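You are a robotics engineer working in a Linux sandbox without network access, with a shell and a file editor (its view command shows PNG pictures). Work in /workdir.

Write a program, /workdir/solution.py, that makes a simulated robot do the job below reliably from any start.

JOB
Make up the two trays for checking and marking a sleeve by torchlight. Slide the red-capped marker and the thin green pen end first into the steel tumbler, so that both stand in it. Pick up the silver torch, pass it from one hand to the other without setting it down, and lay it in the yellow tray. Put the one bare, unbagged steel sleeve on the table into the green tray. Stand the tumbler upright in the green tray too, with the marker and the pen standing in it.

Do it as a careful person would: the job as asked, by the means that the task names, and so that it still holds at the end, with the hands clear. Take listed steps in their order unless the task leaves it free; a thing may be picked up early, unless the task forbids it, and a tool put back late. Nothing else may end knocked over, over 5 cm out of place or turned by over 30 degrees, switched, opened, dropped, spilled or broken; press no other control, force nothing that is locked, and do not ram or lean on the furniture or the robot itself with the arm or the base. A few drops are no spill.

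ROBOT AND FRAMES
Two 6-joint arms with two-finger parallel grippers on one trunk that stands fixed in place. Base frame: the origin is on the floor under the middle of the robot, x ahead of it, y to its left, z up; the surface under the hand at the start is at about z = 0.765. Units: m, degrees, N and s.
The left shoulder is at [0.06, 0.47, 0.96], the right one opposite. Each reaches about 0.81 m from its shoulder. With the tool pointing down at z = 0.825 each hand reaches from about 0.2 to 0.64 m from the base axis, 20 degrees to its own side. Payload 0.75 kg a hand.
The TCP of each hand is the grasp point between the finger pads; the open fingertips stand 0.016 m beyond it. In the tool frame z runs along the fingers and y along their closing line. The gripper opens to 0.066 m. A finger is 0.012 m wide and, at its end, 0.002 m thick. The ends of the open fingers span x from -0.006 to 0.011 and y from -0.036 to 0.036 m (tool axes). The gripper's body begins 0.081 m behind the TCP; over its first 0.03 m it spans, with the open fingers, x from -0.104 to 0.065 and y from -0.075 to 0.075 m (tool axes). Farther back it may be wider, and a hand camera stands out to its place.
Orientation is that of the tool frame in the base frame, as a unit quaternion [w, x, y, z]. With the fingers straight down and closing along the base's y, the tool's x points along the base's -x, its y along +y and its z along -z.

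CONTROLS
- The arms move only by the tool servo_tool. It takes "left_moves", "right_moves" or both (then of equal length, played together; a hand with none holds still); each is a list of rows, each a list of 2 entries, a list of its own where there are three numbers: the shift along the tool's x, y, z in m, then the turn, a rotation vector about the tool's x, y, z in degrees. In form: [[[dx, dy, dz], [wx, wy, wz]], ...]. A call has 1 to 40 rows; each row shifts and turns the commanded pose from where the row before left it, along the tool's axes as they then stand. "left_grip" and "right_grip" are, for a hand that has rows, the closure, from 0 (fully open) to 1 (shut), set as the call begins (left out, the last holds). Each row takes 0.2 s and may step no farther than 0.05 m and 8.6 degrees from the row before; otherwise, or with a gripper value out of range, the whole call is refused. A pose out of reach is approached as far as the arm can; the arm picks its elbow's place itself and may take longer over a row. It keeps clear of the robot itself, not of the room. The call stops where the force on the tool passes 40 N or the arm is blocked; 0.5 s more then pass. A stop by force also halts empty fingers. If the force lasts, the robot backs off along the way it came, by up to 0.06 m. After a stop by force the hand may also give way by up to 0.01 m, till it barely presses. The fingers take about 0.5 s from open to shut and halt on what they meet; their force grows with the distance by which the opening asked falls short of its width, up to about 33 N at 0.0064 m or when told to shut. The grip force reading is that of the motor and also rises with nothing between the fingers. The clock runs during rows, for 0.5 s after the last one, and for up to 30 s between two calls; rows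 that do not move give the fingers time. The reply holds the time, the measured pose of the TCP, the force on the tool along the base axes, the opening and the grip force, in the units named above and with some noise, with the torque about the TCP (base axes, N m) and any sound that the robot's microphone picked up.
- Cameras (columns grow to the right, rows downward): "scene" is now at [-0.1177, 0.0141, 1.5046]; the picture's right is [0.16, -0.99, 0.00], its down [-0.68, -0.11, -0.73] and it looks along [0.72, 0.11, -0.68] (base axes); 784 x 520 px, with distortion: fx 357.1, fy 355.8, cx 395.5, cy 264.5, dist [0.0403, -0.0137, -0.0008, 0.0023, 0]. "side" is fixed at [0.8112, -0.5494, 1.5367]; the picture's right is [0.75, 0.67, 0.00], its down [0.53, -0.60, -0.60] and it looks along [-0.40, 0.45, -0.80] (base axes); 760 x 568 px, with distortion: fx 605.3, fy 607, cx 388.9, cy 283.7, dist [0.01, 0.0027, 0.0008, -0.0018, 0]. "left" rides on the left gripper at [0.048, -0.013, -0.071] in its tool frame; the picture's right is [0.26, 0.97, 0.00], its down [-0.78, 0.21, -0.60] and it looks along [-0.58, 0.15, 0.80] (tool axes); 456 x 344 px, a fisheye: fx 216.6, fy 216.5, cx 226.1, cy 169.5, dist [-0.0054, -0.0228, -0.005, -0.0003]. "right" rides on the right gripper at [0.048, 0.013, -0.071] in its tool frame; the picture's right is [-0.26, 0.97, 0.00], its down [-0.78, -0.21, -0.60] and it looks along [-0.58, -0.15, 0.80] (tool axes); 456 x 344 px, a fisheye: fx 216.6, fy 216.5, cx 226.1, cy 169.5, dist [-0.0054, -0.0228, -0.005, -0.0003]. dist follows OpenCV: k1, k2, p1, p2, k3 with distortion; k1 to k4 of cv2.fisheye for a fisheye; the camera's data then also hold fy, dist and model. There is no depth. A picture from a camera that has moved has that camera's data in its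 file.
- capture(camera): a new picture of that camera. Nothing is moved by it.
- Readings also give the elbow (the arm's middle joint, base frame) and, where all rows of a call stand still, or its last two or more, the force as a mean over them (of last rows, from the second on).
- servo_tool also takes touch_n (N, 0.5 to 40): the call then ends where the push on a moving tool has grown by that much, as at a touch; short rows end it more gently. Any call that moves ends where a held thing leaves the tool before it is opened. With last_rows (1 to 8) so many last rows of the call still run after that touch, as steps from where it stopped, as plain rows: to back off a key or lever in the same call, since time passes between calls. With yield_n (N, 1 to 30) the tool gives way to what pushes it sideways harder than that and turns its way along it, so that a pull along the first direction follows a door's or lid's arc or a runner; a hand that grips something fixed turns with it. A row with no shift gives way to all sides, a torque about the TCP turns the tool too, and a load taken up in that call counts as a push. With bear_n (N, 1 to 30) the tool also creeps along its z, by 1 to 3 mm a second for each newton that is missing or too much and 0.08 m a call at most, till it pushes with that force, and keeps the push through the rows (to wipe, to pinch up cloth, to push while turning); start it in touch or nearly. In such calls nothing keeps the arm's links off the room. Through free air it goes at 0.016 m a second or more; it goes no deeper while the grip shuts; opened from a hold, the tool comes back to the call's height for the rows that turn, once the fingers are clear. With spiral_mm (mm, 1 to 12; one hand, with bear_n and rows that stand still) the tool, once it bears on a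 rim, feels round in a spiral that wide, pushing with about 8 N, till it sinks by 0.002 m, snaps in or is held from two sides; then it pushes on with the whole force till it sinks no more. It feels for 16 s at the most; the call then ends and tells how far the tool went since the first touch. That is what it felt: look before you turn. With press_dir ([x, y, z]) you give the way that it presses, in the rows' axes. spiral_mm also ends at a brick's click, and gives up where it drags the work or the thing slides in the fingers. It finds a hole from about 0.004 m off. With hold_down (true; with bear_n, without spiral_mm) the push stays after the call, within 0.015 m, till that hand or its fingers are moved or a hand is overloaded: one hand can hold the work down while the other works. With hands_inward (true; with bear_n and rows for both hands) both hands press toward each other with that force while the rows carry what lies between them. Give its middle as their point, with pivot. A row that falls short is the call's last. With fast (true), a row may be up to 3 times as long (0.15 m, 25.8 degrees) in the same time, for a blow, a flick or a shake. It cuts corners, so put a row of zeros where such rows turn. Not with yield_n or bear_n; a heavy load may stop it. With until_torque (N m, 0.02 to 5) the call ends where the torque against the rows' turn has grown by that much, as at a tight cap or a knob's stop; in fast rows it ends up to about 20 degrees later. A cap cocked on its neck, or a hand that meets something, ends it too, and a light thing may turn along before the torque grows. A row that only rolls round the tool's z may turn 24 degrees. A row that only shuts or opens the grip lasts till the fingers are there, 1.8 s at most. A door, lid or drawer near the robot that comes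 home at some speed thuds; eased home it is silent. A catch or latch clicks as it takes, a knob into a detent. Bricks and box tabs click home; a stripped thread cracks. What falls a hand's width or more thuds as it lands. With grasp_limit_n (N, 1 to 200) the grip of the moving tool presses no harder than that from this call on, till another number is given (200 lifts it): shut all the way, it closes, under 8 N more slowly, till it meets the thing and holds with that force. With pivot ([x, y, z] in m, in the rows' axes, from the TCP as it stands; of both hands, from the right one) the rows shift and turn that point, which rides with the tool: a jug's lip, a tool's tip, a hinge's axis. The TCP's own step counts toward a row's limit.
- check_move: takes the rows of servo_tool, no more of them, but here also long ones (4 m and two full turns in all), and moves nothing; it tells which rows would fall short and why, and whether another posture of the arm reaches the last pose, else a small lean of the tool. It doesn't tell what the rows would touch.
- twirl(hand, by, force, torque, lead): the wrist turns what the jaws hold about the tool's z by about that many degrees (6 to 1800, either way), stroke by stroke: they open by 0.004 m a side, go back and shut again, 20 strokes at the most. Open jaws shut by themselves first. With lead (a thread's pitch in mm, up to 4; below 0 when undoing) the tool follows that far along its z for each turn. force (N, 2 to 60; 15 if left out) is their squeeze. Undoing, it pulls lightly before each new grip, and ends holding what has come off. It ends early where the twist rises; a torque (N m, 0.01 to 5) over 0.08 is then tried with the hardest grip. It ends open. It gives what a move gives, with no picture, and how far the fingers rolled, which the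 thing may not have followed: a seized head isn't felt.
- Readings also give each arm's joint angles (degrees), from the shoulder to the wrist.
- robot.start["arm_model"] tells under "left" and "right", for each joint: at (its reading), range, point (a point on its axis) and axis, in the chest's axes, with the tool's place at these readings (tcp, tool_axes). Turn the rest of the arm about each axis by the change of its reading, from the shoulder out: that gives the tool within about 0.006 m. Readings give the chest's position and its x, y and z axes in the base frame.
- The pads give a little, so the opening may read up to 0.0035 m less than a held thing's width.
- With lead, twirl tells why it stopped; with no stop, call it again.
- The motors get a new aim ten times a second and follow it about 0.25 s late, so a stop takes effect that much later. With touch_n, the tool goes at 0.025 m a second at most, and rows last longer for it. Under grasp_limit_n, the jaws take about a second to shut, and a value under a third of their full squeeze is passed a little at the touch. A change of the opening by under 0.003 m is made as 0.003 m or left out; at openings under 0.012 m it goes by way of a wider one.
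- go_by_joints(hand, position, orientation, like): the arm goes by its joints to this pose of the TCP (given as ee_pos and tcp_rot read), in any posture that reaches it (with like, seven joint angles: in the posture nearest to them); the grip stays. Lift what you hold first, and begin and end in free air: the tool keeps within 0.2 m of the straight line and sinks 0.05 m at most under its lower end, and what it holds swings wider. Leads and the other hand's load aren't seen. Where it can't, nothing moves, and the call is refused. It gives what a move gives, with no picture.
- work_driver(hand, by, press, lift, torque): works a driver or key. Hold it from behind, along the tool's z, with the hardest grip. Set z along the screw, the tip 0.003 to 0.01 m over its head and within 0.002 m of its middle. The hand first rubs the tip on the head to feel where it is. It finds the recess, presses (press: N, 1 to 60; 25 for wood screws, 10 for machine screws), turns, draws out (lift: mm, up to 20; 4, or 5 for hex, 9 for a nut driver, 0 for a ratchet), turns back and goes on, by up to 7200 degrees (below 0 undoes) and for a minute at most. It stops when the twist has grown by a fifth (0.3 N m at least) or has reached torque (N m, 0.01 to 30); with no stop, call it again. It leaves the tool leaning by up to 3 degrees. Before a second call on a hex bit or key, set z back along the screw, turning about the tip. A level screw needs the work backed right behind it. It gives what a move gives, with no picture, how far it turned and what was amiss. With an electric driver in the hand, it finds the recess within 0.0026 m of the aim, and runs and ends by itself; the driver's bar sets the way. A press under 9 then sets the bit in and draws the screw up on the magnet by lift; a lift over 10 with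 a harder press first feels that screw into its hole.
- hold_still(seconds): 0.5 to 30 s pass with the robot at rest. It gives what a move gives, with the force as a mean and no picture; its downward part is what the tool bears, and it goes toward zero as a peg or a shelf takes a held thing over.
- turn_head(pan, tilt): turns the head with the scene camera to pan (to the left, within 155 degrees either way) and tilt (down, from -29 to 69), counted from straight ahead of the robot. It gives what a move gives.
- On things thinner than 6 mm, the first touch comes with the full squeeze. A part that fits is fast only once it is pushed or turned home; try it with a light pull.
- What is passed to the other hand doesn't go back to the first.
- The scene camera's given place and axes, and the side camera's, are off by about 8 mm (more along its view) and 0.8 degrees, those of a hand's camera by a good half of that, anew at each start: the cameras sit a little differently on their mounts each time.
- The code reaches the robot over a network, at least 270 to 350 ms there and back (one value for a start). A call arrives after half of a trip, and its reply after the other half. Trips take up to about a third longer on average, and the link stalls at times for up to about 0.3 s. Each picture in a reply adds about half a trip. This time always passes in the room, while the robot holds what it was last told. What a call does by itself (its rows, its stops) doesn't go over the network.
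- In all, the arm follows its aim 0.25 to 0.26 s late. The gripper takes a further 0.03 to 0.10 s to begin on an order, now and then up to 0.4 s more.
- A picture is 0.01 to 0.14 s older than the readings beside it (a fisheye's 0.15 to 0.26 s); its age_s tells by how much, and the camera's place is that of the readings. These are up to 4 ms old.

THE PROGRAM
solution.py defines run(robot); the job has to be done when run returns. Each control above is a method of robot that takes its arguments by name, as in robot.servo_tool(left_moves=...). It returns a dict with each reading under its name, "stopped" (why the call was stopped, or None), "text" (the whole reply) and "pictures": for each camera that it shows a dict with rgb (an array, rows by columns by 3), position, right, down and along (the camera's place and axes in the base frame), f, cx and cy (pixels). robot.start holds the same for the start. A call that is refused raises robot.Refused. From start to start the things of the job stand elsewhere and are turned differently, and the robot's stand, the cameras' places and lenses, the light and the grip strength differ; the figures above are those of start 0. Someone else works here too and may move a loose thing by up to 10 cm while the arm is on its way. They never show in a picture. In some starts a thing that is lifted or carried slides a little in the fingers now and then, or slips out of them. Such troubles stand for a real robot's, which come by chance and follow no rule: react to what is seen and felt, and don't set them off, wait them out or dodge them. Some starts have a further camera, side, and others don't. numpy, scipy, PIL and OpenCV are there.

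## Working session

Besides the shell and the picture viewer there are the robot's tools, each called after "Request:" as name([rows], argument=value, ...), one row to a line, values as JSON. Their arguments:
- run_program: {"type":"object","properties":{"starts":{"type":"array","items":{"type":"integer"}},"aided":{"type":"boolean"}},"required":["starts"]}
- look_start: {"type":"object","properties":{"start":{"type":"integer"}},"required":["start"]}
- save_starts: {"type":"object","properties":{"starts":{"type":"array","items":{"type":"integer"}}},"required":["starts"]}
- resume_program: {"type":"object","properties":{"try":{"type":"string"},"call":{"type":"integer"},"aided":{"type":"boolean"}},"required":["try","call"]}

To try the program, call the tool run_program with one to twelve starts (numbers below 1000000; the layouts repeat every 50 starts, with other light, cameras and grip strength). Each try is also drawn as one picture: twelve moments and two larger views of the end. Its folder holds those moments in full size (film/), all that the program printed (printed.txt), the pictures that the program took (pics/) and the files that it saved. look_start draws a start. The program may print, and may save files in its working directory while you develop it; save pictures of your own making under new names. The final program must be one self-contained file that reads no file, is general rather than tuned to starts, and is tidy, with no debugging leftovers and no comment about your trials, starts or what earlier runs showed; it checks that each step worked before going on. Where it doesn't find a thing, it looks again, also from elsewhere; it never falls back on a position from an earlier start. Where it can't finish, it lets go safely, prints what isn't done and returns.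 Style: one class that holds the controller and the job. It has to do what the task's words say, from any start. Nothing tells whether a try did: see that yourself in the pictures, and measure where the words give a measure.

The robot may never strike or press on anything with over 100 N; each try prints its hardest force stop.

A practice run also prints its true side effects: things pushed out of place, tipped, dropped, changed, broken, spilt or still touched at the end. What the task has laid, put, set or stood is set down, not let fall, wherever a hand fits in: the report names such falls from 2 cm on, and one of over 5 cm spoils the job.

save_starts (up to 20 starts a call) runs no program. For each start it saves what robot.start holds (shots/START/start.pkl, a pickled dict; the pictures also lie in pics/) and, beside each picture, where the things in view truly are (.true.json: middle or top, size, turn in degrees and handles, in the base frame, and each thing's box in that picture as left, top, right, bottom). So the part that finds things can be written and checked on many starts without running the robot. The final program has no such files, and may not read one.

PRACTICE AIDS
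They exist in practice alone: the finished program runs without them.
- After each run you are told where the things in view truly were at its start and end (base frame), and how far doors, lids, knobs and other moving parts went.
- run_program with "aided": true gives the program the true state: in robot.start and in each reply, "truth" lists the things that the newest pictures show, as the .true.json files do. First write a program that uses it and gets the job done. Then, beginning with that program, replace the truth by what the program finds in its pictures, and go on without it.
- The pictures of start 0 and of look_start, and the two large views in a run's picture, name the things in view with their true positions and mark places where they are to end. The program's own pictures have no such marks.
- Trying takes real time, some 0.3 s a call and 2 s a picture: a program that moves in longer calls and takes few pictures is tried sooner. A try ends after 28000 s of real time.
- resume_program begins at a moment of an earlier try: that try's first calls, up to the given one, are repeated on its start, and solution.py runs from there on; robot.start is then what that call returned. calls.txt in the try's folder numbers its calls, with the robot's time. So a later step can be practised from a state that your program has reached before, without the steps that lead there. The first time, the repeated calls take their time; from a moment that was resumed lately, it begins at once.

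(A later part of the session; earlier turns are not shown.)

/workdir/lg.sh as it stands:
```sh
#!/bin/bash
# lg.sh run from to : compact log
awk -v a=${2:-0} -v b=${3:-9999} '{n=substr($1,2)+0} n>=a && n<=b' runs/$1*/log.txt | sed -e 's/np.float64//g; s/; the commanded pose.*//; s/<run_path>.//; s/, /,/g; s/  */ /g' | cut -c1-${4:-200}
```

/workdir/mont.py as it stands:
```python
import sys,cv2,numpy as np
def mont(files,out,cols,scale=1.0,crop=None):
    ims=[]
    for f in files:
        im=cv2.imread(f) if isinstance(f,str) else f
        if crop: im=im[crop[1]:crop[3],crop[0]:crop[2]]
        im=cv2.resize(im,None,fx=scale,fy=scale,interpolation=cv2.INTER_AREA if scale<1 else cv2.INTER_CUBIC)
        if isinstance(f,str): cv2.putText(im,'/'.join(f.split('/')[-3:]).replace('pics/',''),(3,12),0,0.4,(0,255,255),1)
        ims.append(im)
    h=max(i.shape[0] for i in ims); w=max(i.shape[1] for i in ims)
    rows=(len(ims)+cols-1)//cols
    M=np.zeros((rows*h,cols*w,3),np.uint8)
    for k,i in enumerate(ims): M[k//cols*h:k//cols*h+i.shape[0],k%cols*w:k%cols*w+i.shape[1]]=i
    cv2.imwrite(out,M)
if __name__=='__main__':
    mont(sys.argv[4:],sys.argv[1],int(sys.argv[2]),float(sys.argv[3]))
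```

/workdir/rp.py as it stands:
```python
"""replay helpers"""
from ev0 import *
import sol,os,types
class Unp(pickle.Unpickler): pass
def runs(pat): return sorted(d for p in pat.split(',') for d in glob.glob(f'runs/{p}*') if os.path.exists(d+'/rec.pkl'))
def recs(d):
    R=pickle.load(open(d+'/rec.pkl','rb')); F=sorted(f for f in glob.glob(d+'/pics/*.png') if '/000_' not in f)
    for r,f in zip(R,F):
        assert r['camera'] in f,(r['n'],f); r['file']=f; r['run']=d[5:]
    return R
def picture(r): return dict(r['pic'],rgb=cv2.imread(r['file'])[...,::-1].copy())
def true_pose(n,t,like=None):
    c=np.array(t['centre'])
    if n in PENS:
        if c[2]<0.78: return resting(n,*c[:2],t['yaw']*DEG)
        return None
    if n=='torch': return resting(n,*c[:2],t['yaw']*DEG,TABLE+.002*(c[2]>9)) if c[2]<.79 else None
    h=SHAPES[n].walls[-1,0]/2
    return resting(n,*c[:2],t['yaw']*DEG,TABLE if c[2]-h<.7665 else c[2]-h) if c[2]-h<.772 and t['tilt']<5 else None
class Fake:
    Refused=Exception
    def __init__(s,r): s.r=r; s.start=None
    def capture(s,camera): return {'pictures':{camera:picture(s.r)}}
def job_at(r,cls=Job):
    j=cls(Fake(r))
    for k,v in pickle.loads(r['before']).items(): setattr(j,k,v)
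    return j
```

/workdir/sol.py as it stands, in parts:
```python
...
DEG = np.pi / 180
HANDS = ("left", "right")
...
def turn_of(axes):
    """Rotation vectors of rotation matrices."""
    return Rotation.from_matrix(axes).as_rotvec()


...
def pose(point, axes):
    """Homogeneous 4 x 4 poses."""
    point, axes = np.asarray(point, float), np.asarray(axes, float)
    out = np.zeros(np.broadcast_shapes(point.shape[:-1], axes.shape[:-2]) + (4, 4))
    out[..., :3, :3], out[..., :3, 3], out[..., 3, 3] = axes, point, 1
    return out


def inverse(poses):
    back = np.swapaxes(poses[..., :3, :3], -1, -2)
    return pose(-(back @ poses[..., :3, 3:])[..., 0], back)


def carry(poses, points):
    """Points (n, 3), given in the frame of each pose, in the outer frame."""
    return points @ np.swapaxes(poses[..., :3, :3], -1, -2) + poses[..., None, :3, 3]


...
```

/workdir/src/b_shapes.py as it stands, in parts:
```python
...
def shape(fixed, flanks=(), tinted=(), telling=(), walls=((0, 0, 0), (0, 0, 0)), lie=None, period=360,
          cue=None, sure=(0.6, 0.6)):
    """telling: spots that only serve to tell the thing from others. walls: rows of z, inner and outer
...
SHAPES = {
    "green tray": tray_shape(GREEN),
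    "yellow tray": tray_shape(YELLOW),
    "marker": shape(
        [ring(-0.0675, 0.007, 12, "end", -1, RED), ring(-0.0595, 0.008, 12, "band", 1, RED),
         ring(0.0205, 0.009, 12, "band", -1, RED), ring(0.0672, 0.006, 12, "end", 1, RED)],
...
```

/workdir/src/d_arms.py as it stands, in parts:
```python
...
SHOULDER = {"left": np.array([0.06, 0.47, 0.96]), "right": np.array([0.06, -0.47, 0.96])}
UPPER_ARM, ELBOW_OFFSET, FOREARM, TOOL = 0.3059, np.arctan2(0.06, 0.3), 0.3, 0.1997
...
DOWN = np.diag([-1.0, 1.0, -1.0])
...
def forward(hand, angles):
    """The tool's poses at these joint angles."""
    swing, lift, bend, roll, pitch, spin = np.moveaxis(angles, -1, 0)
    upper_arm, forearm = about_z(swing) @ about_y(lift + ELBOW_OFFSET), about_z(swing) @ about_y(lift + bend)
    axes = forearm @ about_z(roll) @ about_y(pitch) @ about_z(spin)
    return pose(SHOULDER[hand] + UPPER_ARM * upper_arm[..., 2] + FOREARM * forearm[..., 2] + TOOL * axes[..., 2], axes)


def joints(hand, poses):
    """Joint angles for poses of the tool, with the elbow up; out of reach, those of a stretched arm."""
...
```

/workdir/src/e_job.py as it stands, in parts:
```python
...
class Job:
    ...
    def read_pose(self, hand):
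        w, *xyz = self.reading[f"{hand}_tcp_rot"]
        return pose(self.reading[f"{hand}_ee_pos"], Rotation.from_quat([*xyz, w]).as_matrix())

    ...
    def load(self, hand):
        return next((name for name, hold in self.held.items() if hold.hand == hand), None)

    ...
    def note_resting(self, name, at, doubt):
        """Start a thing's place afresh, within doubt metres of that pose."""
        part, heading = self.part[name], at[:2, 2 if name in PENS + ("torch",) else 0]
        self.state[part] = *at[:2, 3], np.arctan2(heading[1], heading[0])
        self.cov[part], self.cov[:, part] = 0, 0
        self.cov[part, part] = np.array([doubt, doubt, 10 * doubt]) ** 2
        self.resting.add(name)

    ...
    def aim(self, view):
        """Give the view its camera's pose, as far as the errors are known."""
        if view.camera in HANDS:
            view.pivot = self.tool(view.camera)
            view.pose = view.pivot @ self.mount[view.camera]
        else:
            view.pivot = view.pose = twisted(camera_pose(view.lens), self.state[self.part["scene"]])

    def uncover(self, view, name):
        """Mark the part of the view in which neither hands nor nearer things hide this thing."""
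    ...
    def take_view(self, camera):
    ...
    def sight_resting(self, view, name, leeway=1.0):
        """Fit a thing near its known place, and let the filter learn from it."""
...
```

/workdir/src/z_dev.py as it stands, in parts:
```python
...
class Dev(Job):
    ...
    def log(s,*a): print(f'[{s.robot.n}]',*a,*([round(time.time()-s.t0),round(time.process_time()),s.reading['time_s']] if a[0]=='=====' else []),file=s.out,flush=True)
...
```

```bash
cd /workdir; for d in runs/010*; do echo $d; grep -E '=====|time|RECOVER|Error' $d/log.txt | sed 's/<run_path>.//; s/; the commanded.*//' | cut -c1-130 | tr '\n' ';'; echo; done
```

```text
runs/010_start50
[4] ===== marker 62 21 11.1;[29] RECOVER Setback: the marker is not seen in the tumbler;[31] ===== pen 197 28 86.0;[43] RECOVER Setback: the right hand was stopped: stopped in row 1 (right hand): the force on the tool passed its limit at 40 N (t;[58] RECOVER Setback: the right hand was stopped: stopped in row 1 (right hand): the force on the tool passed its limit at 40 N (t;[73] RECOVER Setback: the right hand was stopped: stopped in row 1 (right hand): the force on the tool passed its limit at 40 N (t;[88] RECOVER Setback: the right hand was stopped: stopped in row 1 (right hand): the force on the tool passed its limit at 40 N (t;[107] RECOVER Setback: the right hand does not see the tumbler;[111] RECOVER Setback: the right hand does not see the tumbler;[113] ===== torch 538 44 283.7;[150] ===== sleeve 712 52 379.2;[172] ===== tumbler 787 58 426.0;[185] RECOVER Setback: the tumbler did not come up with the right hand;[187] RECOVER Setback: the right hand finds no way to set the tumbler down;[195] RECOVER Setback: the tumbler is not where it was;[201] RECOVER Setback: the tumbler is not where it was;[207] RECOVER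 Setback: the tumbler is not where it was;[213] RECOVER Setback: the tumbler is not where it was;[216] time 536.6 978.537572145462;
runs/010_start52
[4] ===== marker 57 22 9.9;[29] RECOVER Setback: the left hand finds no grasp of the marker;[37] RECOVER Setback: the left hand finds no grasp of the marker;[45] RECOVER Setback: the left hand finds no grasp of the marker;[53] RECOVER Setback: the left hand finds no grasp of the marker;[61] RECOVER Setback: the left hand finds no grasp of the marker;[63] ===== pen 372 39 184.0;[77] RECOVER Setback: the left hand was stopped: stopped in row 8 (left hand): the held thing left the tool;[97] RECOVER Setback: the left hand does not see the tumbler;[101] RECOVER Setback: the left hand does not see the tumbler;[105] RECOVER Setback: the left hand does not see the tumbler;[109] RECOVER Setback: the left hand does not see the tumbler;[113] RECOVER Setback: the left hand does not see the tumbler;[115] ===== torch 596 51 292.1;[122] RECOVER Setback: the left hand finds no grasp of the torch;[142] RECOVER Setback: the right hand finds no grasp of the torch;[159] RECOVER Setback: there is no room to pass the torch;[161] RECOVER Setback: there is no room to pass the torch;[163] RECOVER Setback: there is no room to pass the torch;[165] RECOVER Setback: there is no room to pass the torch;[167] ===== sleeve 817 77 416.7;[192] ===== tumbler 910 82 467.7;[215] time 518.9 1007.7149403095245;
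runs/010_start62
[4] ===== marker 45 23 10.5;[26] ===== pen 170 28 81.3;[41] RECOVER Setback: the right hand does not see the tumbler;[45] RECOVER Setback: the right hand does not see the tumbler;[49] RECOVER Setback: the right hand does not see the tumbler;[51] RECOVER Setback: the right hand finds no way to set the pen down;[53] RECOVER Setback: the right hand finds no way to set the pen down;[55] RECOVER Setback: the right hand finds no way to set the pen down;[57] ===== torch 301 34 143.5;[72] RECOVER Setback: the right hand finds no grasp of the torch;[80] RECOVER Setback: the right hand finds no grasp of the torch;[87] RECOVER Setback: the right hand finds no grasp of the torch;[93] RECOVER Setback: the right hand finds no grasp of the torch;[99] RECOVER Setback: the right hand finds no grasp of the torch;[106] RECOVER Setback: the right hand finds no grasp of the torch;[110] ===== sleeve 577 44 267.6;[137] ===== tumbler 691 49 335.8;[143] RECOVER Setback: the left hand finds no grasp of the tumbler;[161] RECOVER Setback: the left hand does not see the green tray;[165] RECOVER Setback: the left hand does not see the green tray;[169] RECOVER Setback: the left hand does not see the green tray;[173] RECOVER Setback: the left hand does not see the green tray;[177] RECOVER Setback: the left hand does not see the green tray;[180] time 429.1 855.1703219413757;
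runs/010_start71
[4] ===== marker 43 20 10.9;[27] ===== pen 165 25 80.0;[41] RECOVER Setback: the pen did not come up with the right hand;[58] RECOVER Setback: the right hand was stopped: stopped in row 8 (right hand): the held thing left the tool;[87] ===== torch 421 37 212.6;[113] RECOVER Setback: the right hand does not see the yellow tray;[117] RECOVER Setback: the right hand does not see the yellow tray;[121] RECOVER Setback: the right hand does not see the yellow tray;[134] ===== sleeve 625 52 323.6;[163] RECOVER Setback: the left hand was stopped: stopped in row 9 (left hand): the held thing left the tool;[188] ===== tumbler 815 66 447.6;[221] RECOVER Setback: the left hand does not see the green tray;[223] RECOVER Setback: the left hand finds no way to set the tumbler down;[225] RECOVER Setback: the left hand finds no way to set the tumbler down;[227] RECOVER Setback: the left hand finds no way to set the tumbler down;[229] RECOVER Setback: the left hand finds no way to set the tumbler down;[232] time 549.3 989.8006069660187;
runs/010_start81
[4] ===== marker 60 23 9.9;[26] ===== pen 183 27 79.1;[41] RECOVER Setback: the right hand does not see the tumbler;[45] RECOVER Setback: the right hand does not see the tumbler;[57] RECOVER Setback: the pen is not seen in the tumbler;[59] ===== torch 323 33 148.4;[65] RECOVER Setback: the torch is not where it was;[124] ===== sleeve 653 52 315.4;[146] ===== tumbler 728 57 358.7;[171] time 416.7 823.32985663414;
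runs/010_start89
[4] ===== marker 61 22 10.0;[19] RECOVER Setback: the left hand does not see the tumbler;[23] RECOVER Setback: the left hand does not see the tumbler;[27] RECOVER Setback: the left hand does not see the tumbler;[31] RECOVER Setback: the left hand does not see the tumbler;[44] ===== pen 264 33 108.9;[50] RECOVER Setback: the pen is not where it was;[70] RECOVER Setback: the left hand does not see the tumbler;[74] RECOVER Setback: the left hand does not see the tumbler;[78] RECOVER Setback: the left hand does not see the tumbler;[82] RECOVER Setback: the left hand does not see the tumbler;[84] RECOVER Setback: the left hand finds no way to set the pen down;[86] ===== torch 451 45 195.0;[94] RECOVER Setback: the left hand finds no grasp of the torch;[101] RECOVER Setback: the left hand finds no grasp of the torch;[107] RECOVER Setback: the left hand finds no grasp of the torch;[113] RECOVER Setback: the left hand finds no grasp of the torch;[119] RECOVER Setback: the left hand finds no grasp of the torch;[127] RECOVER Setback: the left hand finds no grasp of the torch;[129] ===== sleeve 643 57 304.9;[153] ===== tumbler 728 64 353.1;[178] time 403.5 812.0699849128723;
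```

```bash
cd /workdir && for a in "010_start50 106 106" "010_start52 96 96" "010_start62 40 40" "010_start81 40 40" "010_start89 18 18" "010_start89 69 69" "010_start71 112 112" "010_start71 220 220" "010_start62 160 160"; do echo $a; ./lg.sh $a; done; cd runs; python3 ../mont.py ../v/a.png 3 0.55 010_start50/o106* 010_start52/o096* 010_start62/o040* 010_start81/o040* 010_start89/o018* 010_start89/o069* 010_start71/o112* 010_start71/o220* 010_start62/o160*
```

```text
010_start50 106 106
[106] travel right [0.53,-0.132,0.997] err [-1.3,1.4,-2.0] [-0.7,0.1,0.4] q [25.0,25.0,108.0,132.0,51.0,-144.0] F [-9.3,-5.9,2.4] w 0.009 32.7
010_start52 96 96
[96] travel left [0.583,0.123,0.997] err [0.1,-0.6,4.0] [-0.4,0.3,0.3] q [-49.0,36.0,82.0,101.0,57.0,-125.0] F [-12.1,15.0,3.0] w 0.008 32.9
010_start62 40 40
[40] travel right [0.601,0.028,1.001] err [2.0,-1.4,1.4] [0.2,0.2,-0.2] q [50.0,51.0,56.0,-113.0,34.0,116.0] F [-18.1,-20.4,3.9] w 0.0082 20.2
010_start81 40 40
[40] travel right [0.5,-0.419,0.993] err [0.0,-1.1,-1.5] [0.1,0.4,0.1] q [-20.0,28.0,104.0,85.0,93.0,-133.0] F [-12.5,5.3,3.0] w 0.0089 31.3
010_start89 18 18
[18] travel left [0.622,0.203,0.996] err [-0.7,-1.1,8.3] [-1.2,-0.2,-0.0] q [-42.0,42.0,60.0,69.0,70.0,-95.0] F [-16.3,14.5,0.2] w 0.0156 29.0
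010_start89 69 69
[69] travel left [0.617,0.187,0.997] err [-0.7,0.5,-1.9] [-0.3,0.3,0.0] q [-45.0,48.0,65.0,94.0,76.0,-113.0] F [-15.2,13.7,3.3] w 0.0088 28.9
010_start71 112 112
[112] travel right [0.638,-0.276,0.837] err [-1.7,-0.9,-3.3] [0.3,0.3,0.2] q [20.0,49.0,58.0,-3.0,58.0,112.0] F [-21.9,-8.0,1.2] w 0.0267 32.3
010_start71 220 220
[220] travel left [0.459,0.144,0.912] err [1.2,-2.1,4.8] [-0.4,0.1,-0.5] q [-33.0,19.0,98.0,-29.0,38.0,-122.0] F [17.0,-10.2,-3.1] w 0.0072 31.9
010_start62 160 160
[160] travel left [0.53,0.276,0.917] err [-0.2,-1.5,8.6] [-1.2,-0.7,-0.3] q [-36.0,36.0,68.0,35.0,85.0,-125.0] F [-13.1,7.7,-0.1] w 0.0054 19.5[ WARN:0@0.009] global loadsave.cpp:275 findDecoder imread_('010_start50/o106*'): can't open/read file: check file path/integrity
Traceback (most recent call last):
  File "/workdir/runs/../mont.py", line 16, in <module>
    mont(sys.argv[4:],sys.argv[1],int(sys.argv[2]),float(sys.argv[3]))
    ~~~~^^^^^^^^^^^^^^^^^^^^^^^^^^^^^^^^^^^^^^^^^^^^^^^^^^^^^^^^^^^^^^
  File "/workdir/runs/../mont.py", line 7, in mont
    im=cv2.resize(im,None,fx=scale,fy=scale,interpolation=cv2.INTER_AREA if scale<1 else cv2.INTER_CUBIC)
cv2.error: OpenCV(4.12.0) /io/opencv/modules/imgproc/src/resize.cpp:4208: error: (-215:Assertion failed) !ssize.empty() in function 'resize'
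```

View /workdir/v/a.png

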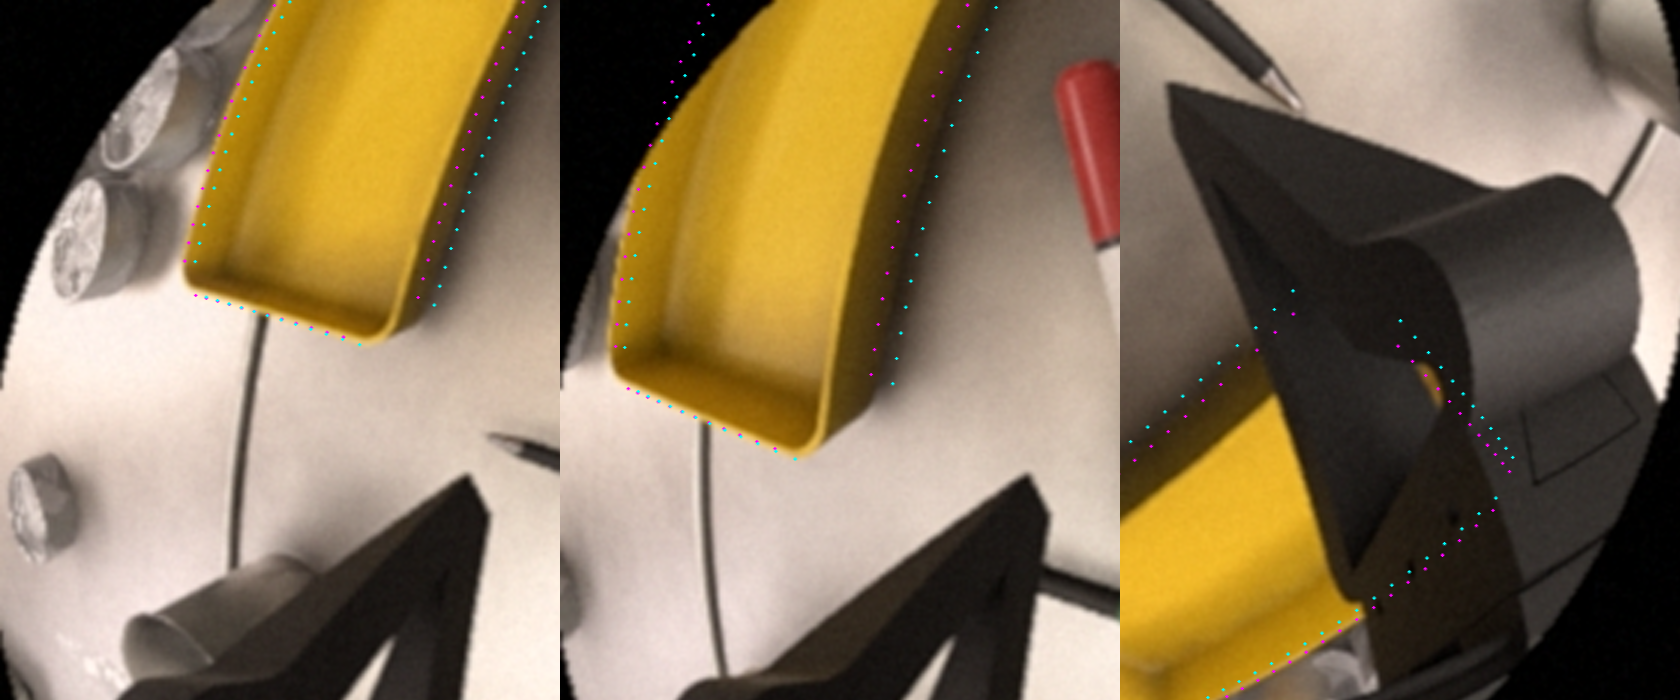

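```bash
cd /workdir && cat > sh.sh <<'E'
#!/bin/bash
# sh.sh run cols scale start:n ...
R=$1; C=$2; S=$3; shift 3; F=""
for a in "$@"; do s=${a%:*}; n=${a#*:}; ./lg.sh ${R}_start$s $n $n 170 | grep -v RECOVER | sed "s/^/$s/"; F="$F $(ls runs/${R}_start$s/o$(printf %03d $n)*)"; done
python3 mont.py v/a.png $C $S $F
E
chmod +x sh.sh; ./sh.sh 010 3 0.55 50:107 52:97 62:41 81:41 89:19 89:70 71:113 71:221 62:161
```

```text
50[107] LOOK right ('tumbler',) d [1.7,0.1,-0.0] e [-2.6,-1.7,0.7]
50[107] marker MISS [] est-true [0.9,-3.1,0.3] tilt 90
50[107] pen ok [(0.57,0.51,0.9)] est-true [18.7,-7.2,5.3] tilt 91 held [48.1,-1.6,32.7] axis [0.929,-0.009,0.37]
52[97] LOOK left ('tumbler',) d [2.4,1.1,-3.2] e [5.8,-0.6,-6.0]
52[97] pen ok [(0.64,0.56,1.4)] est-true [-1.2,11.7,-17.9] tilt 107 held [47.3,0.5,31.8] axis [-0.945,-0.001,-0.326]
62[41] LOOK right ('tumbler',) d [0.0,0.4,0.5] e [1.6,2.7,-2.4]
62[41] marker MISS [] est-true [-12.7,8.4,1.5] tilt 109
62[41] pen ok [(0.61,0.47,1.7)] est-true [-16.9,22.7,-5.9] tilt 96 held [56.4,-0.4,23.1] axis [-0.989,-0.009,-0.15]
81[41] LOOK right ('tumbler',) d [-0.1,0.6,-0.4] e [0.6,1.7,-0.4]
81[41] marker MISS [] est-true [7.3,2.7,0.3] tilt 90
81[41] tumbler MISS [(0.25,0.31,1.3)] est-true [5.9,-2.4,-0.5] tilt 0
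81[41] pen ok [(0.56,0.54,0.4)] est-true [5.4,-7.2,1.4] tilt 103 held [44.9,-0.5,24.1] axis [0.952,-0.012,0.306]
89[19] LOOK left ('tumbler',) d [3.5,0.5,2.5] e [0.3,-1.1,-0.9]
89[19] green tray ok [(0.55,0.31,1.1)] est-true [14.2,-0.9,0.5] tilt 0
89[19] marker ok [(0.71,0.55,1.1)] est-true [5.8,-5.8,7.0] tilt 96 held [41.0,0.1,32.6] axis [0.852,-0.004,0.523]
89[70] LOOK left ('tumbler',) d [1.1,-0.2,0.1] e [-0.1,-0.2,0.1]
89[70] marker MISS [] est-true [1.7,-7.3,0.0] tilt 112
89[70] pen ok [(0.61,0.46,0.5)] est-true [3.6,-5.0,4.4] tilt 97 held [48.4,0.5,21.7] axis [0.977,-0.003,0.215]
71[113] LOOK right ('yellow tray',) d [0.2,-0.4,0.0] e [-0.3,-1.4,-0.0]
71[113] yellow tray MISS [(0.42,0.31,1.6),(0.42,0.28,2.2),(0.38,0.25,2.0),(0.0,0.03,0.0)] est-true [8.1,-1.4,0.5] tilt 0
71[113] marker MISS [] est-true [3.8,-5.9,0.1] tilt 110
71[113] torch ok [(0.54,0.46,0.7)] est-true [-3.2,-2.7,3.4] tilt 114 held [24.6,0.1,-2.5] axis [1.0,-0.002,-0.015]
71[113] pen MISS [] est-true [6.3,-21.9,1.3] tilt 104
71[221] LOOK left ('green tray',) d [-0.1,-0.1,-0.8] e [1.8,-2.1,-2.8]
71[221] green tray MISS [(0.29,0.56,1.1),(0.01,0.49,1.1),(-0.02,0.59,1.1)] est-true [4.9,2.0,0.5] tilt 0
71[221] marker MISS [] est-true [12.9,13.0,-1.3] tilt 108
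71[221] tumbler ok [(0.44,0.57,2.2)] est-true [8.0,-1.3,1.4] tilt 1 held [-38.3,-24.6,76.4] axis [0.466,-0.098,-0.879]
71[221] pen MISS [] est-true [6.9,-5.1,3.3] tilt 101
62[161] LOOK left ('green tray',) d [1.5,1.3,-2.4] e [5.5,-0.4,-4.5]
62[161] marker ok [] est-true [7.2,-1.8,-1.9] tilt 116
62[161] tumbler ok [(0.7,0.6,0.3)] est-true [3.3,-4.7,-2.7] tilt 6 held [65.4,-17.6,73.9] axis [-0.64,-0.152,-0.753]
62[161] pen MISS [] est-true [287.7,725.2,898.3] tilt 179
```

View /workdir/v/a.png

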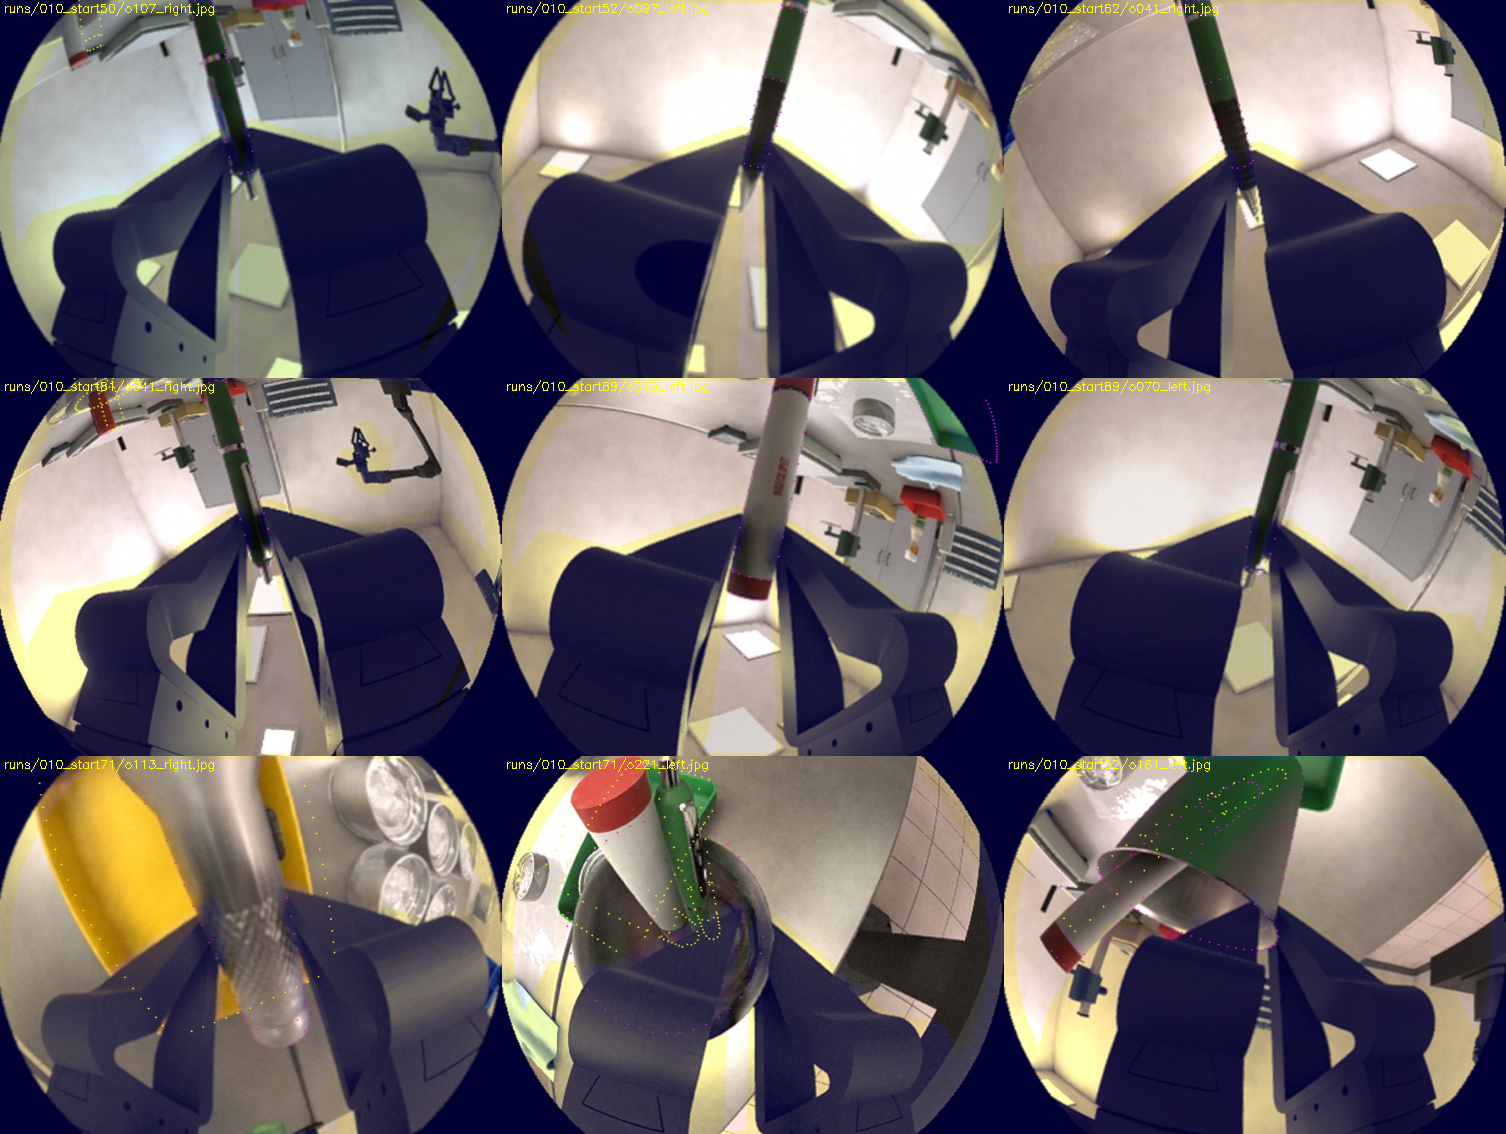

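```bash
cd /workdir && cat > orc.py <<'E'
"""oracle hand errors: fit the camera to the true things"""
from rp import *
def one(r):
    j=job_at(r); h=r['camera']; v=j.take_view(h); read=j.read_pose(h); T={n:true_pose(n,t) for n,t in r['truth'].items()}
    for n in j.held: j.held[n].pose=inverse(r['tool'][j.held[n].hand])@r['at'][n] if n in r['at'] else j.held[n].pose
    T={n:t for n,t in T.items() if t is not None and n not in j.held and n in r['seen'] and n not in j.standing}
    x=np.r_[(r['tool'][h]-read)[:3,3],turn_of(r['tool'][h][:3,:3]@read[:3,:3].T)]
    out=dict(run=r['run'],n=r['n'],hand=h,q=joints(h,read),read=read,est=x.copy(),load=j.load(h),k=0)
    if j.load(h) in r['seen'] and j.load(h) in r['truth']:
        n=j.load(h); c=carry(read@j.held[n].pose,np.array([[0,0,SHAPES[n].walls[[0,-1],0].mean()]]))[0]
        out['lever']=c-read[:3,3]; out['miss']=r['truth'][n]['centre']-c
    for n,t in T.items(): j.note_resting(n,t,.0004); j.cov[j.part[n][2],j.part[n][2]]=.006**2
    p=j.part[h]; j.cov[p]=0; j.cov[:,p]=0; j.cov[p,p]=np.r_[[.008]*3,[2*DEG]*3]**2
    j.state[p]=x; j.state[p[:2]]-=np.mean([(r['at'][n]-t)[:2,3] for n,t in T.items()],0) if T else 0; j.aim(v)
    for n in T:
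        j.uncover(v,n); out['k']+=j.sight_resting(v,n)
    out['x']=j.state[p].copy(); out['cov']=j.cov[np.ix_(p,p)].copy()
    return out
if __name__=='__main__':
    from multiprocessing import Pool
    for d in runs(sys.argv[1]):
        with Pool(2) as P: O=P.map(one,[r for r in recs(d) if r['camera'] in HANDS])
        pickle.dump(O,open(d+'/orc.pkl','wb'))
E
export OMP_NUM_THREADS=1 OPENBLAS_NUM_THREADS=1; time python3 orc.py 009,010; cat > t.py <<'E'
from rp import *
for d in runs(sys.argv[1]):
    print(d)
    for o in pickle.load(open(d+'/orc.pkl','rb')):
        if o['hand']!=sys.argv[2]: continue
        f=lambda v:' '.join(f'{a:5.1f}' for a in v); s=np.sqrt(np.diag(o['cov']))
        print(f"{o['n']:3d}",' '.join(f'{a:4.0f}' for a in o['q']/DEG),(o['load'] or '-')[:4],o['k'],(f"d{f(o['x'][:3]*1000)} e{f(o['x'][3:]/DEG)} s{s[:3].max()*1000:.0f},{s[3:].max()/DEG:.1f}" if o['k'] else ''),('miss'+f(o['miss']*1000)) if 'miss' in o else '')
E
python3 t.py 010_start62 right; python3 t.py 010_start52 left
```

```text
runs/010_start62
  7   23   23   87   18   63  110 - 4 d  0.9  -1.9   4.9 e  2.2   2.5  -1.5 s2,0.7 
  9   29   29   93   17   49  113 - 2 d  1.6  -0.8   1.6 e -0.2   2.0  -1.9 s2,1.2 
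 16   26   30   96   19   46  107 mark 0  miss  5.3  -3.7   3.1
 18   67   55   48  -91   49   99 mark 1 d  7.5 -14.1  -4.6 e  0.6   1.3  -2.9 s6,1.7 miss 15.3 -17.4  -7.0
 26   63   54   69 -110   48  127 - 1 d 22.0 -21.5   1.0 e  1.6   1.1  -3.6 s4,1.8 
 30   26   20   90    4   79   29 - 2 d -2.1  -0.4   1.6 e  0.9   2.6  -2.4 s3,1.2 
 32   30   27   95    4   65   34 - 2 d -0.9  -4.2   0.5 e  1.2   2.9  -2.2 s2,1.1 
 39   25   30   95    3   63   28 pen 0  miss  0.4  -0.5   5.7
 41   50   51   56 -113   34  116 pen 0  miss 14.5 -21.5   5.7
 42   50   51   56 -113   34  116 pen 0  miss 12.9 -21.7   7.3
 45   51   49   58 -115   35  117 pen 0  miss 12.8 -21.7   7.9
 46   51   49   58 -115   35  117 pen 0  miss 13.0 -21.6   7.5
 49   51   49   59 -120   37  122 pen 0  miss 12.5 -22.7   7.5
 50   51   49   59 -120   37  122 pen 0  miss 12.6 -22.7   6.8
 52   51   47   57 -114   35  115 pen 0  miss 12.6 -22.3   5.9
 54   51   45   53 -106   33  105 pen 0  miss 12.1 -20.9   4.1
 56   51   44   48  -95   32   92 pen 0  miss 11.7 -20.3   2.5
 75    1  -31  118   -1   89   -1 pen 0  
runs/010_start52
 27  -45   17  101  -12   39 -157 - 4 d -3.2   3.1  -5.3 e  5.3  -3.4  -6.4 s2,1.0 
 29  -43   20  103  -19   30 -157 - 4 d -0.8  -0.8  -6.6 e  5.7  -1.1  -7.0 s2,1.0 
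 35  -45   15  104  -16   33 -163 - 3 d -5.5  -2.8   1.8 e  7.7  -3.9  -6.5 s3,1.1 
 37  -43   19  105  -20   29 -157 - 4 d -1.2  -0.8  -6.3 e  5.7  -1.1  -7.0 s2,1.0 
 43  -45   15  105  -16   33 -162 - 3 d -3.7  -1.8  -0.9 e  7.2  -3.0  -6.6 s3,1.1 
 45  -43   19  105  -20   29 -157 - 3 d -2.0  -2.0  -2.3 e  6.9  -1.4  -6.8 s3,1.0 
 51  -45   15  105  -17   33 -162 - 3 d -4.2  -2.7   0.2 e  7.6  -3.4  -6.9 s3,1.0 
 53  -43   19  105  -20   28 -157 - 3 d -2.7  -1.5  -2.9 e  6.7  -1.7  -6.8 s3,1.1 
 59  -45   15  105  -17   33 -162 - 3 d -4.7  -3.8   2.7 e  8.0  -3.5  -6.8 s3,1.1 
 61  -43   19  105  -20   27 -157 - 3 d -2.7  -1.9  -1.6 e  6.9  -1.7  -6.9 s3,1.0 
 67  -49   23   80  -15   57 -155 - 4 d  9.5  -0.3  -7.0 e  6.7   0.1  -5.6 s4,1.1 
 69  -54   41   73  -14   45 -157 - 2 d  2.7   2.5  -8.9 e  6.1  -1.0  -6.3 s2,1.6 
 76  -56   37   84  -13   38 -159 pen 2 d  1.9   1.2  -5.4 e  5.1  -0.3  -5.8 s3,1.2 miss -3.8   3.8 -10.5
 84  -49   20   84  -13   56 -157 - 5 d  7.6  -0.0  -4.7 e  6.6  -0.7  -6.0 s3,0.7 
 86  -51   28   87  -15   43 -154 - 4 d  2.9   2.0  -7.1 e  5.5  -1.0  -6.6 s2,1.0 
 94  -56   33   90  -12   36 -160 pen 2 d  2.5   1.4  -7.4 e  4.5  -0.8  -6.2 s2,1.1 miss -4.5   3.3  -9.8
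 97  -49   36   82  101   57 -125 pen 0  miss  4.1  -8.4  14.9
 98  -49   36   82  101   57 -125 pen 0  miss  3.6  -8.4  15.3
101  -53   48   63   93   74 -116 pen 0  miss -1.2  -7.7  17.0
102  -53   48   63   93   74 -116 pen 0  miss -1.4  -7.8  17.2
105  -52   47   63   92   73 -115 pen 0  miss -1.3  -7.7  16.4
106  -52   47   63   92   73 -115 pen 0  miss -1.5  -7.8  16.5
109  -52   46   62   87   71 -111 pen 0  miss -1.6  -6.5  16.7
110  -52   46   62   87   71 -111 pen 0  miss -1.7  -6.5  15.8
113  -52   46   62   89   72 -112 pen 0  miss -2.6  -7.0  17.5
114  -52   46   62   89   72 -112 pen 0  miss -2.0  -6.6  16.6
120  -24   19   90   -6   73   -1 pen 4 d  6.2   8.2   1.5 e  4.6   2.0  -6.8 s2,0.5 
122  -36   34   76   -8   83  -13 pen 3 d  5.2   4.6   5.3 e  4.6   1.7  -5.6 s2,0.8 
123  -36   34   76   -8   83  -13 pen 3 d  4.9   4.4   3.2 e  4.3   1.1  -5.5 s2,0.8 
129  -30   22   85   -5   73   -6 - 4 d  5.3   6.3   1.1 e  5.0   1.3  -6.3 s2,0.6 
131  -33   22  102   -6   55   -9 - 3 d  0.7   4.9   4.6 e  4.6   2.0  -6.8 s2,0.6 
138  -30   29   95   -5   56  -10 torc 0  miss  4.3   2.1  -0.5
140  -42   51   69  -71   35    6 torc 0  miss -7.2  -7.1  -8.3
143  -42   51   69  -71   35    6 torc 0  
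172  -44   37   61   -3   69   -3 - 5 d  5.8   3.3  -5.2 e  6.0  -0.9  -5.0 s2,0.6 
174  -47   38   74   -5   55   -4 - 4 d  4.3   3.5  -6.7 e  5.5  -1.4  -6.0 s2,0.5 
181  -45   47   61   -2   61  -19 slee 0  miss  1.6   6.7  -7.1
183  -18   33   67   -1   74  -40 slee 2 d -0.4   3.5  -1.0 e  5.3   0.5  -5.6 s4,1.2 miss  0.4   2.5  -5.7
192  -28   42   64    2   66  -50 - 2 d  2.4   3.6  -5.3 e  5.9   0.4  -5.8 s2,1.1 
196  -27   32   60  -18   66   49 - 2 d -4.2  -0.4  -6.0 e  5.9  -2.0  -5.2 s4,0.9 
198  -28   42   56  -19   61   51 - 3 d  1.5  -1.4  -9.6 e  6.0  -0.6  -5.7 s2,0.5 
203  -30   48   49  -18   62   48 tumb 1 d -3.9  -3.8 -11.9 e  6.3  -1.1  -5.2 s5,1.5 miss  1.9   1.4  -7.1
205    2   31   60  -22   73   61 tumb 2 d -4.3  -9.8  -5.1 e  6.8   0.9  -5.1 s4,1.0 miss  0.1  -2.8  -7.1
214  -10   24   87  -22   50   56 - 3 d -0.7  -6.0  -9.3 e  5.8   1.4  -6.4 s2,0.8 
real	1m18.668s
user	2m10.089s
sys	0m13.251s
```

```bash
cd /workdir && cat > hm.py <<'E'
from rp import *
def jac(h,q):
    P=forward(h,q); Q=forward(h,q+1e-5*np.eye(6))
    return np.hstack([(Q-P)[:,:3,3],turn_of(Q[:,:3,:3]@P[:3,:3].T)]).T/1e-5
def skew(r): return np.cross(np.eye(3),r)   # skew(r)@e = e x r  (transposed)
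def data(d,h):
    D=[]
    for o in pickle.load(open(d+'/orc.pkl','rb')):
        if o['hand']!=h: continue
        if o['k']:
            P0=np.diag(np.r_[[.008]*3,[2*DEG]*3]**2); 
            D.append((o,np.eye(6),o['x'],o['cov']+np.diag(np.r_[[.001]*3,[.3*DEG]*3]**2)))
        if 'miss' in o:
            H=np.hstack([np.eye(3),np.cross(np.eye(3),o['lever']).T]); D.append((o,H,o['miss'],np.eye(3)*.003**2))
    return D
def basis(name,h,o):
    q=o['q']; J=jac(h,q); r=o['read'][:3,3]-SHOULDER[h]; R=o['read'][:3,:3]
    B={'twist':np.diag(np.r_[[.004]*3,[3*DEG]*3]),'joint':J*DEG*np.array([1.5,1.5,2,4,4,4]),
       'base':np.vstack([np.hstack([np.eye(3)*.002,np.cross(np.eye(3),r).T*.3*DEG]),np.hstack([np.zeros((3,3)),np.eye(3)*.3*DEG])]),
       'tool':np.kron(np.eye(2),R)*np.r_[[.002]*3,[.5*DEG]*3],
       'gain':J*DEG*.5*(q-DEG*np.array([-40 if h=='left' else 40,35,80,0,65,0]))}
    return np.hstack([B[k] for k in name.split('+')])
if __name__=='__main__':
  for d in runs(sys.argv[1]):
    for h in HANDS:
        D=data(d,h); line=f'{d[5:]} {h[0]} n{len(D)}'
        if len(D)<6: continue
        for name in('twist','joint','joint+base+tool','joint+base+tool+gain'):
            A=np.vstack([np.linalg.solve(np.linalg.cholesky(C),H@basis(name,h,o)) for o,H,y,C in D]); b=np.concatenate([np.linalg.solve(np.linalg.cholesky(C),y) for o,H,y,C in D])
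            w=np.linalg.solve(A.T@A+np.eye(A.shape[1]),A.T@b)
            ms=[np.linalg.norm(y-H@basis(name,h,o)@w)*1000 for o,H,y,C in D if len(y)==3]
            line+=f' | {np.sqrt(np.mean((A@w-b)**2)):.2f} m{np.mean(ms):.1f},{np.max(ms):.0f}'
            if name=='joint': dq=w*np.array([1.5,1.5,2,4,4,4])
        print(line,dq.round(1))
E
python3 hm.py 009,010
```

```text
009_start4 l n29 | 2.23 m4.4,8 | 1.32 m3.8,6 | 1.08 m2.3,4 | 1.08 m2.2,4 [-0.2  1.7 -2.4  2.4  3.  -2.9]
009_start4 r n27 | 1.84 m9.2,21 | 0.99 m6.2,23 | 0.89 m5.7,22 | 0.88 m5.8,22 [ 0.2  0.4 -0.7 -1.7  1.5 -1.4]
010_start50 l n12 | 1.51 m3.8,5 | 1.40 m3.8,6 | 1.28 m2.9,4 | 1.19 m3.1,6 [-0.2  1.  -1.6  1.1  2.4  1.1]
010_start50 r n34 | 2.08 m11.8,16 | 1.12 m6.7,10 | 0.85 m5.7,10 | 0.80 m5.7,9 [ 0.7  0.6 -0.6 -2.8  0.9  0.5]
010_start52 l n48 | 2.17 m14.5,22 | 1.39 m5.8,9 | 0.88 m2.9,5 | 0.84 m2.7,5 [-0.9  1.3 -1.8  4.5  2.9  3.5]
010_start52 r n15 | 1.14 m2.7,5 | 0.64 m3.1,4 | 0.58 m2.7,3 | 0.56 m2.7,3 [-0.9  1.  -1.8  1.4  2.8  0.4]
010_start62 l n35 | 1.93 m5.7,11 | 0.86 m3.7,6 | 0.57 m1.7,3 | 0.54 m1.6,3 [ 0.3  1.  -1.6  0.3  2.9  6.4]
010_start62 r n18 | 2.81 m14.1,16 | 0.85 m4.3,5 | 0.68 m2.9,5 | 0.65 m2.8,6 [-1.4  0.1 -0.7  2.7  2.1 -0.1]
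010_start71 l n23 | 1.31 m6.5,11 | 0.90 m4.9,9 | 0.78 m3.8,8 | 0.72 m3.3,8 [-1.3 -0.2  0.4  3.  -1.2  1.2]
010_start71 r n35 | 1.38 m5.4,14 | 0.99 m5.4,12 | 0.95 m5.2,12 | 0.94 m5.1,12 [ 0.3 -0.4  0.7 -0.3 -1.3 -0.5]
010_start81 l n7 | 1.38 m4.0,5 | 0.93 m3.2,4 | 0.83 m2.7,4 | 0.79 m2.7,4 [-0.7 -0.5  0.8  1.1 -1.5 -1.1]
010_start81 r n38 | 2.63 m8.7,18 | 2.16 m6.7,14 | 1.92 m4.4,10 | 1.87 m4.0,10 [ 0.2  0.4 -0.3 -1.3  0.8  1.6]
010_start89 l n53 | 1.31 m5.0,7 | 0.99 m2.9,4 | 0.87 m2.3,3 | 0.79 m2.0,3 [ 0.5 -0.2  0.3 -0.9  0.1  1.3]
```

```bash
cd /workdir && cat > hm2.py <<'E'
from hm import *
from scipy.optimize import minimize
SETS=[(d,h,data(d,h)) for d in runs(sys.argv[1]) for h in HANDS]; SETS=[s for s in SETS if len(s[2])>5 and not(s[0].endswith('010_start81') and s[1]=='right')]
PRE=[]
MASS={None:0,'marker':0,'pen':0,'torch':.15,'sleeve':.4,'tumbler':.15}
for d,h,D in SETS:
    H=np.vstack([x[1] for x in D]); y=np.concatenate([x[2] for x in D]); idx=np.concatenate([[k]*len(x[2]) for k,x in enumerate(D)])
    from scipy.linalg import block_diag
    C=block_diag(*[x[3] for x in D]); J=np.vstack([x[1]@jac(h,x[0]['q']) for x in D]); T=np.vstack([x[1]@np.kron(np.eye(2),x[0]['read'][:3,:3]) for x in D])
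    Q=np.array([x[0]['q'] for x in D])[idx]; dist=np.linalg.norm((Q[:,None]-Q[None])*(1,1,1,.5,.5,.3),axis=-1)
    def feat(o):
        q=o['q']; J=jac(h,o['q']); up=.3*np.sin(q[1]+ELBOW_OFFSET); fo=.3*np.sin(q[1]+q[2]); to=-J[2,4]
        return np.stack([J[:,1]*(up+.7*fo-.45),J[:,2]*(fo-.28),J[:,4]*to,J[:,3]*-J[2,3],-(J@J[2])*MASS[o['load']],np.eye(6)[2]*.1],1)
    F=np.vstack([x[1]@feat(x[0]) for x in D]); PRE.append((h,H,y,C,J,T,dist,F))
def nll(p,show=False,usef=True):
    sp,sr,dp,dr,tp,tr,L,rx,rz=np.exp(p); A=0;b=0;c=0;tot=0
    for h,H,y,C,J,T,dist,F in PRE:
        Ji=np.linalg.inv(jac(h,joints(h,pose(SHOULDER[h]+(rx,0,-rz),DOWN)))); P=Ji@np.diag(np.r_[[sp*.001]*3,[sr*DEG]*3]**2)@Ji.T
        K=C+J@P@J.T+(H@np.diag(np.r_[[dp*.001]*3,[dr*DEG]*3]**2)@H.T)*np.exp(-dist/L)+T@np.diag(np.r_[[tp*.001]*3,[tr*DEG]*3]**2)@T.T
        Lc=np.linalg.cholesky(K); yy=np.linalg.solve(Lc,y); FF=np.linalg.solve(Lc,F); tot+=np.log(np.diag(Lc)).sum(); A=A+FF.T@FF; b=b+FF.T@yy; c+=yy@yy
    w=np.linalg.solve(A,b)*usef
    if show: print('w',w/DEG,'+-',np.sqrt(np.diag(np.linalg.inv(A)))/DEG,'gain',b@w/2)
    return tot+(c-b@w)/2
r=minimize(nll,np.log([3,2.5,3,.5,1.5,.4,1.5,.48,.12]),args=(False,False),method='Nelder-Mead',options=dict(maxfev=300)); print(np.exp(r.x),r.fun); nll(r.x,True)
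E
OMP_NUM_THREADS=2 python3 hm2.py 009,010
```

```text
[1.81 2.14 2.53 0.57 0.49 0.25 3.55 0.43 0.01] -7734.583406385802
w [ 0.15 -1.21 -1.04 -1.4  -0.31  0.57] +- [0.58 1.02 0.65 0.81 0.18 0.54] gain 5.887818382906286
```

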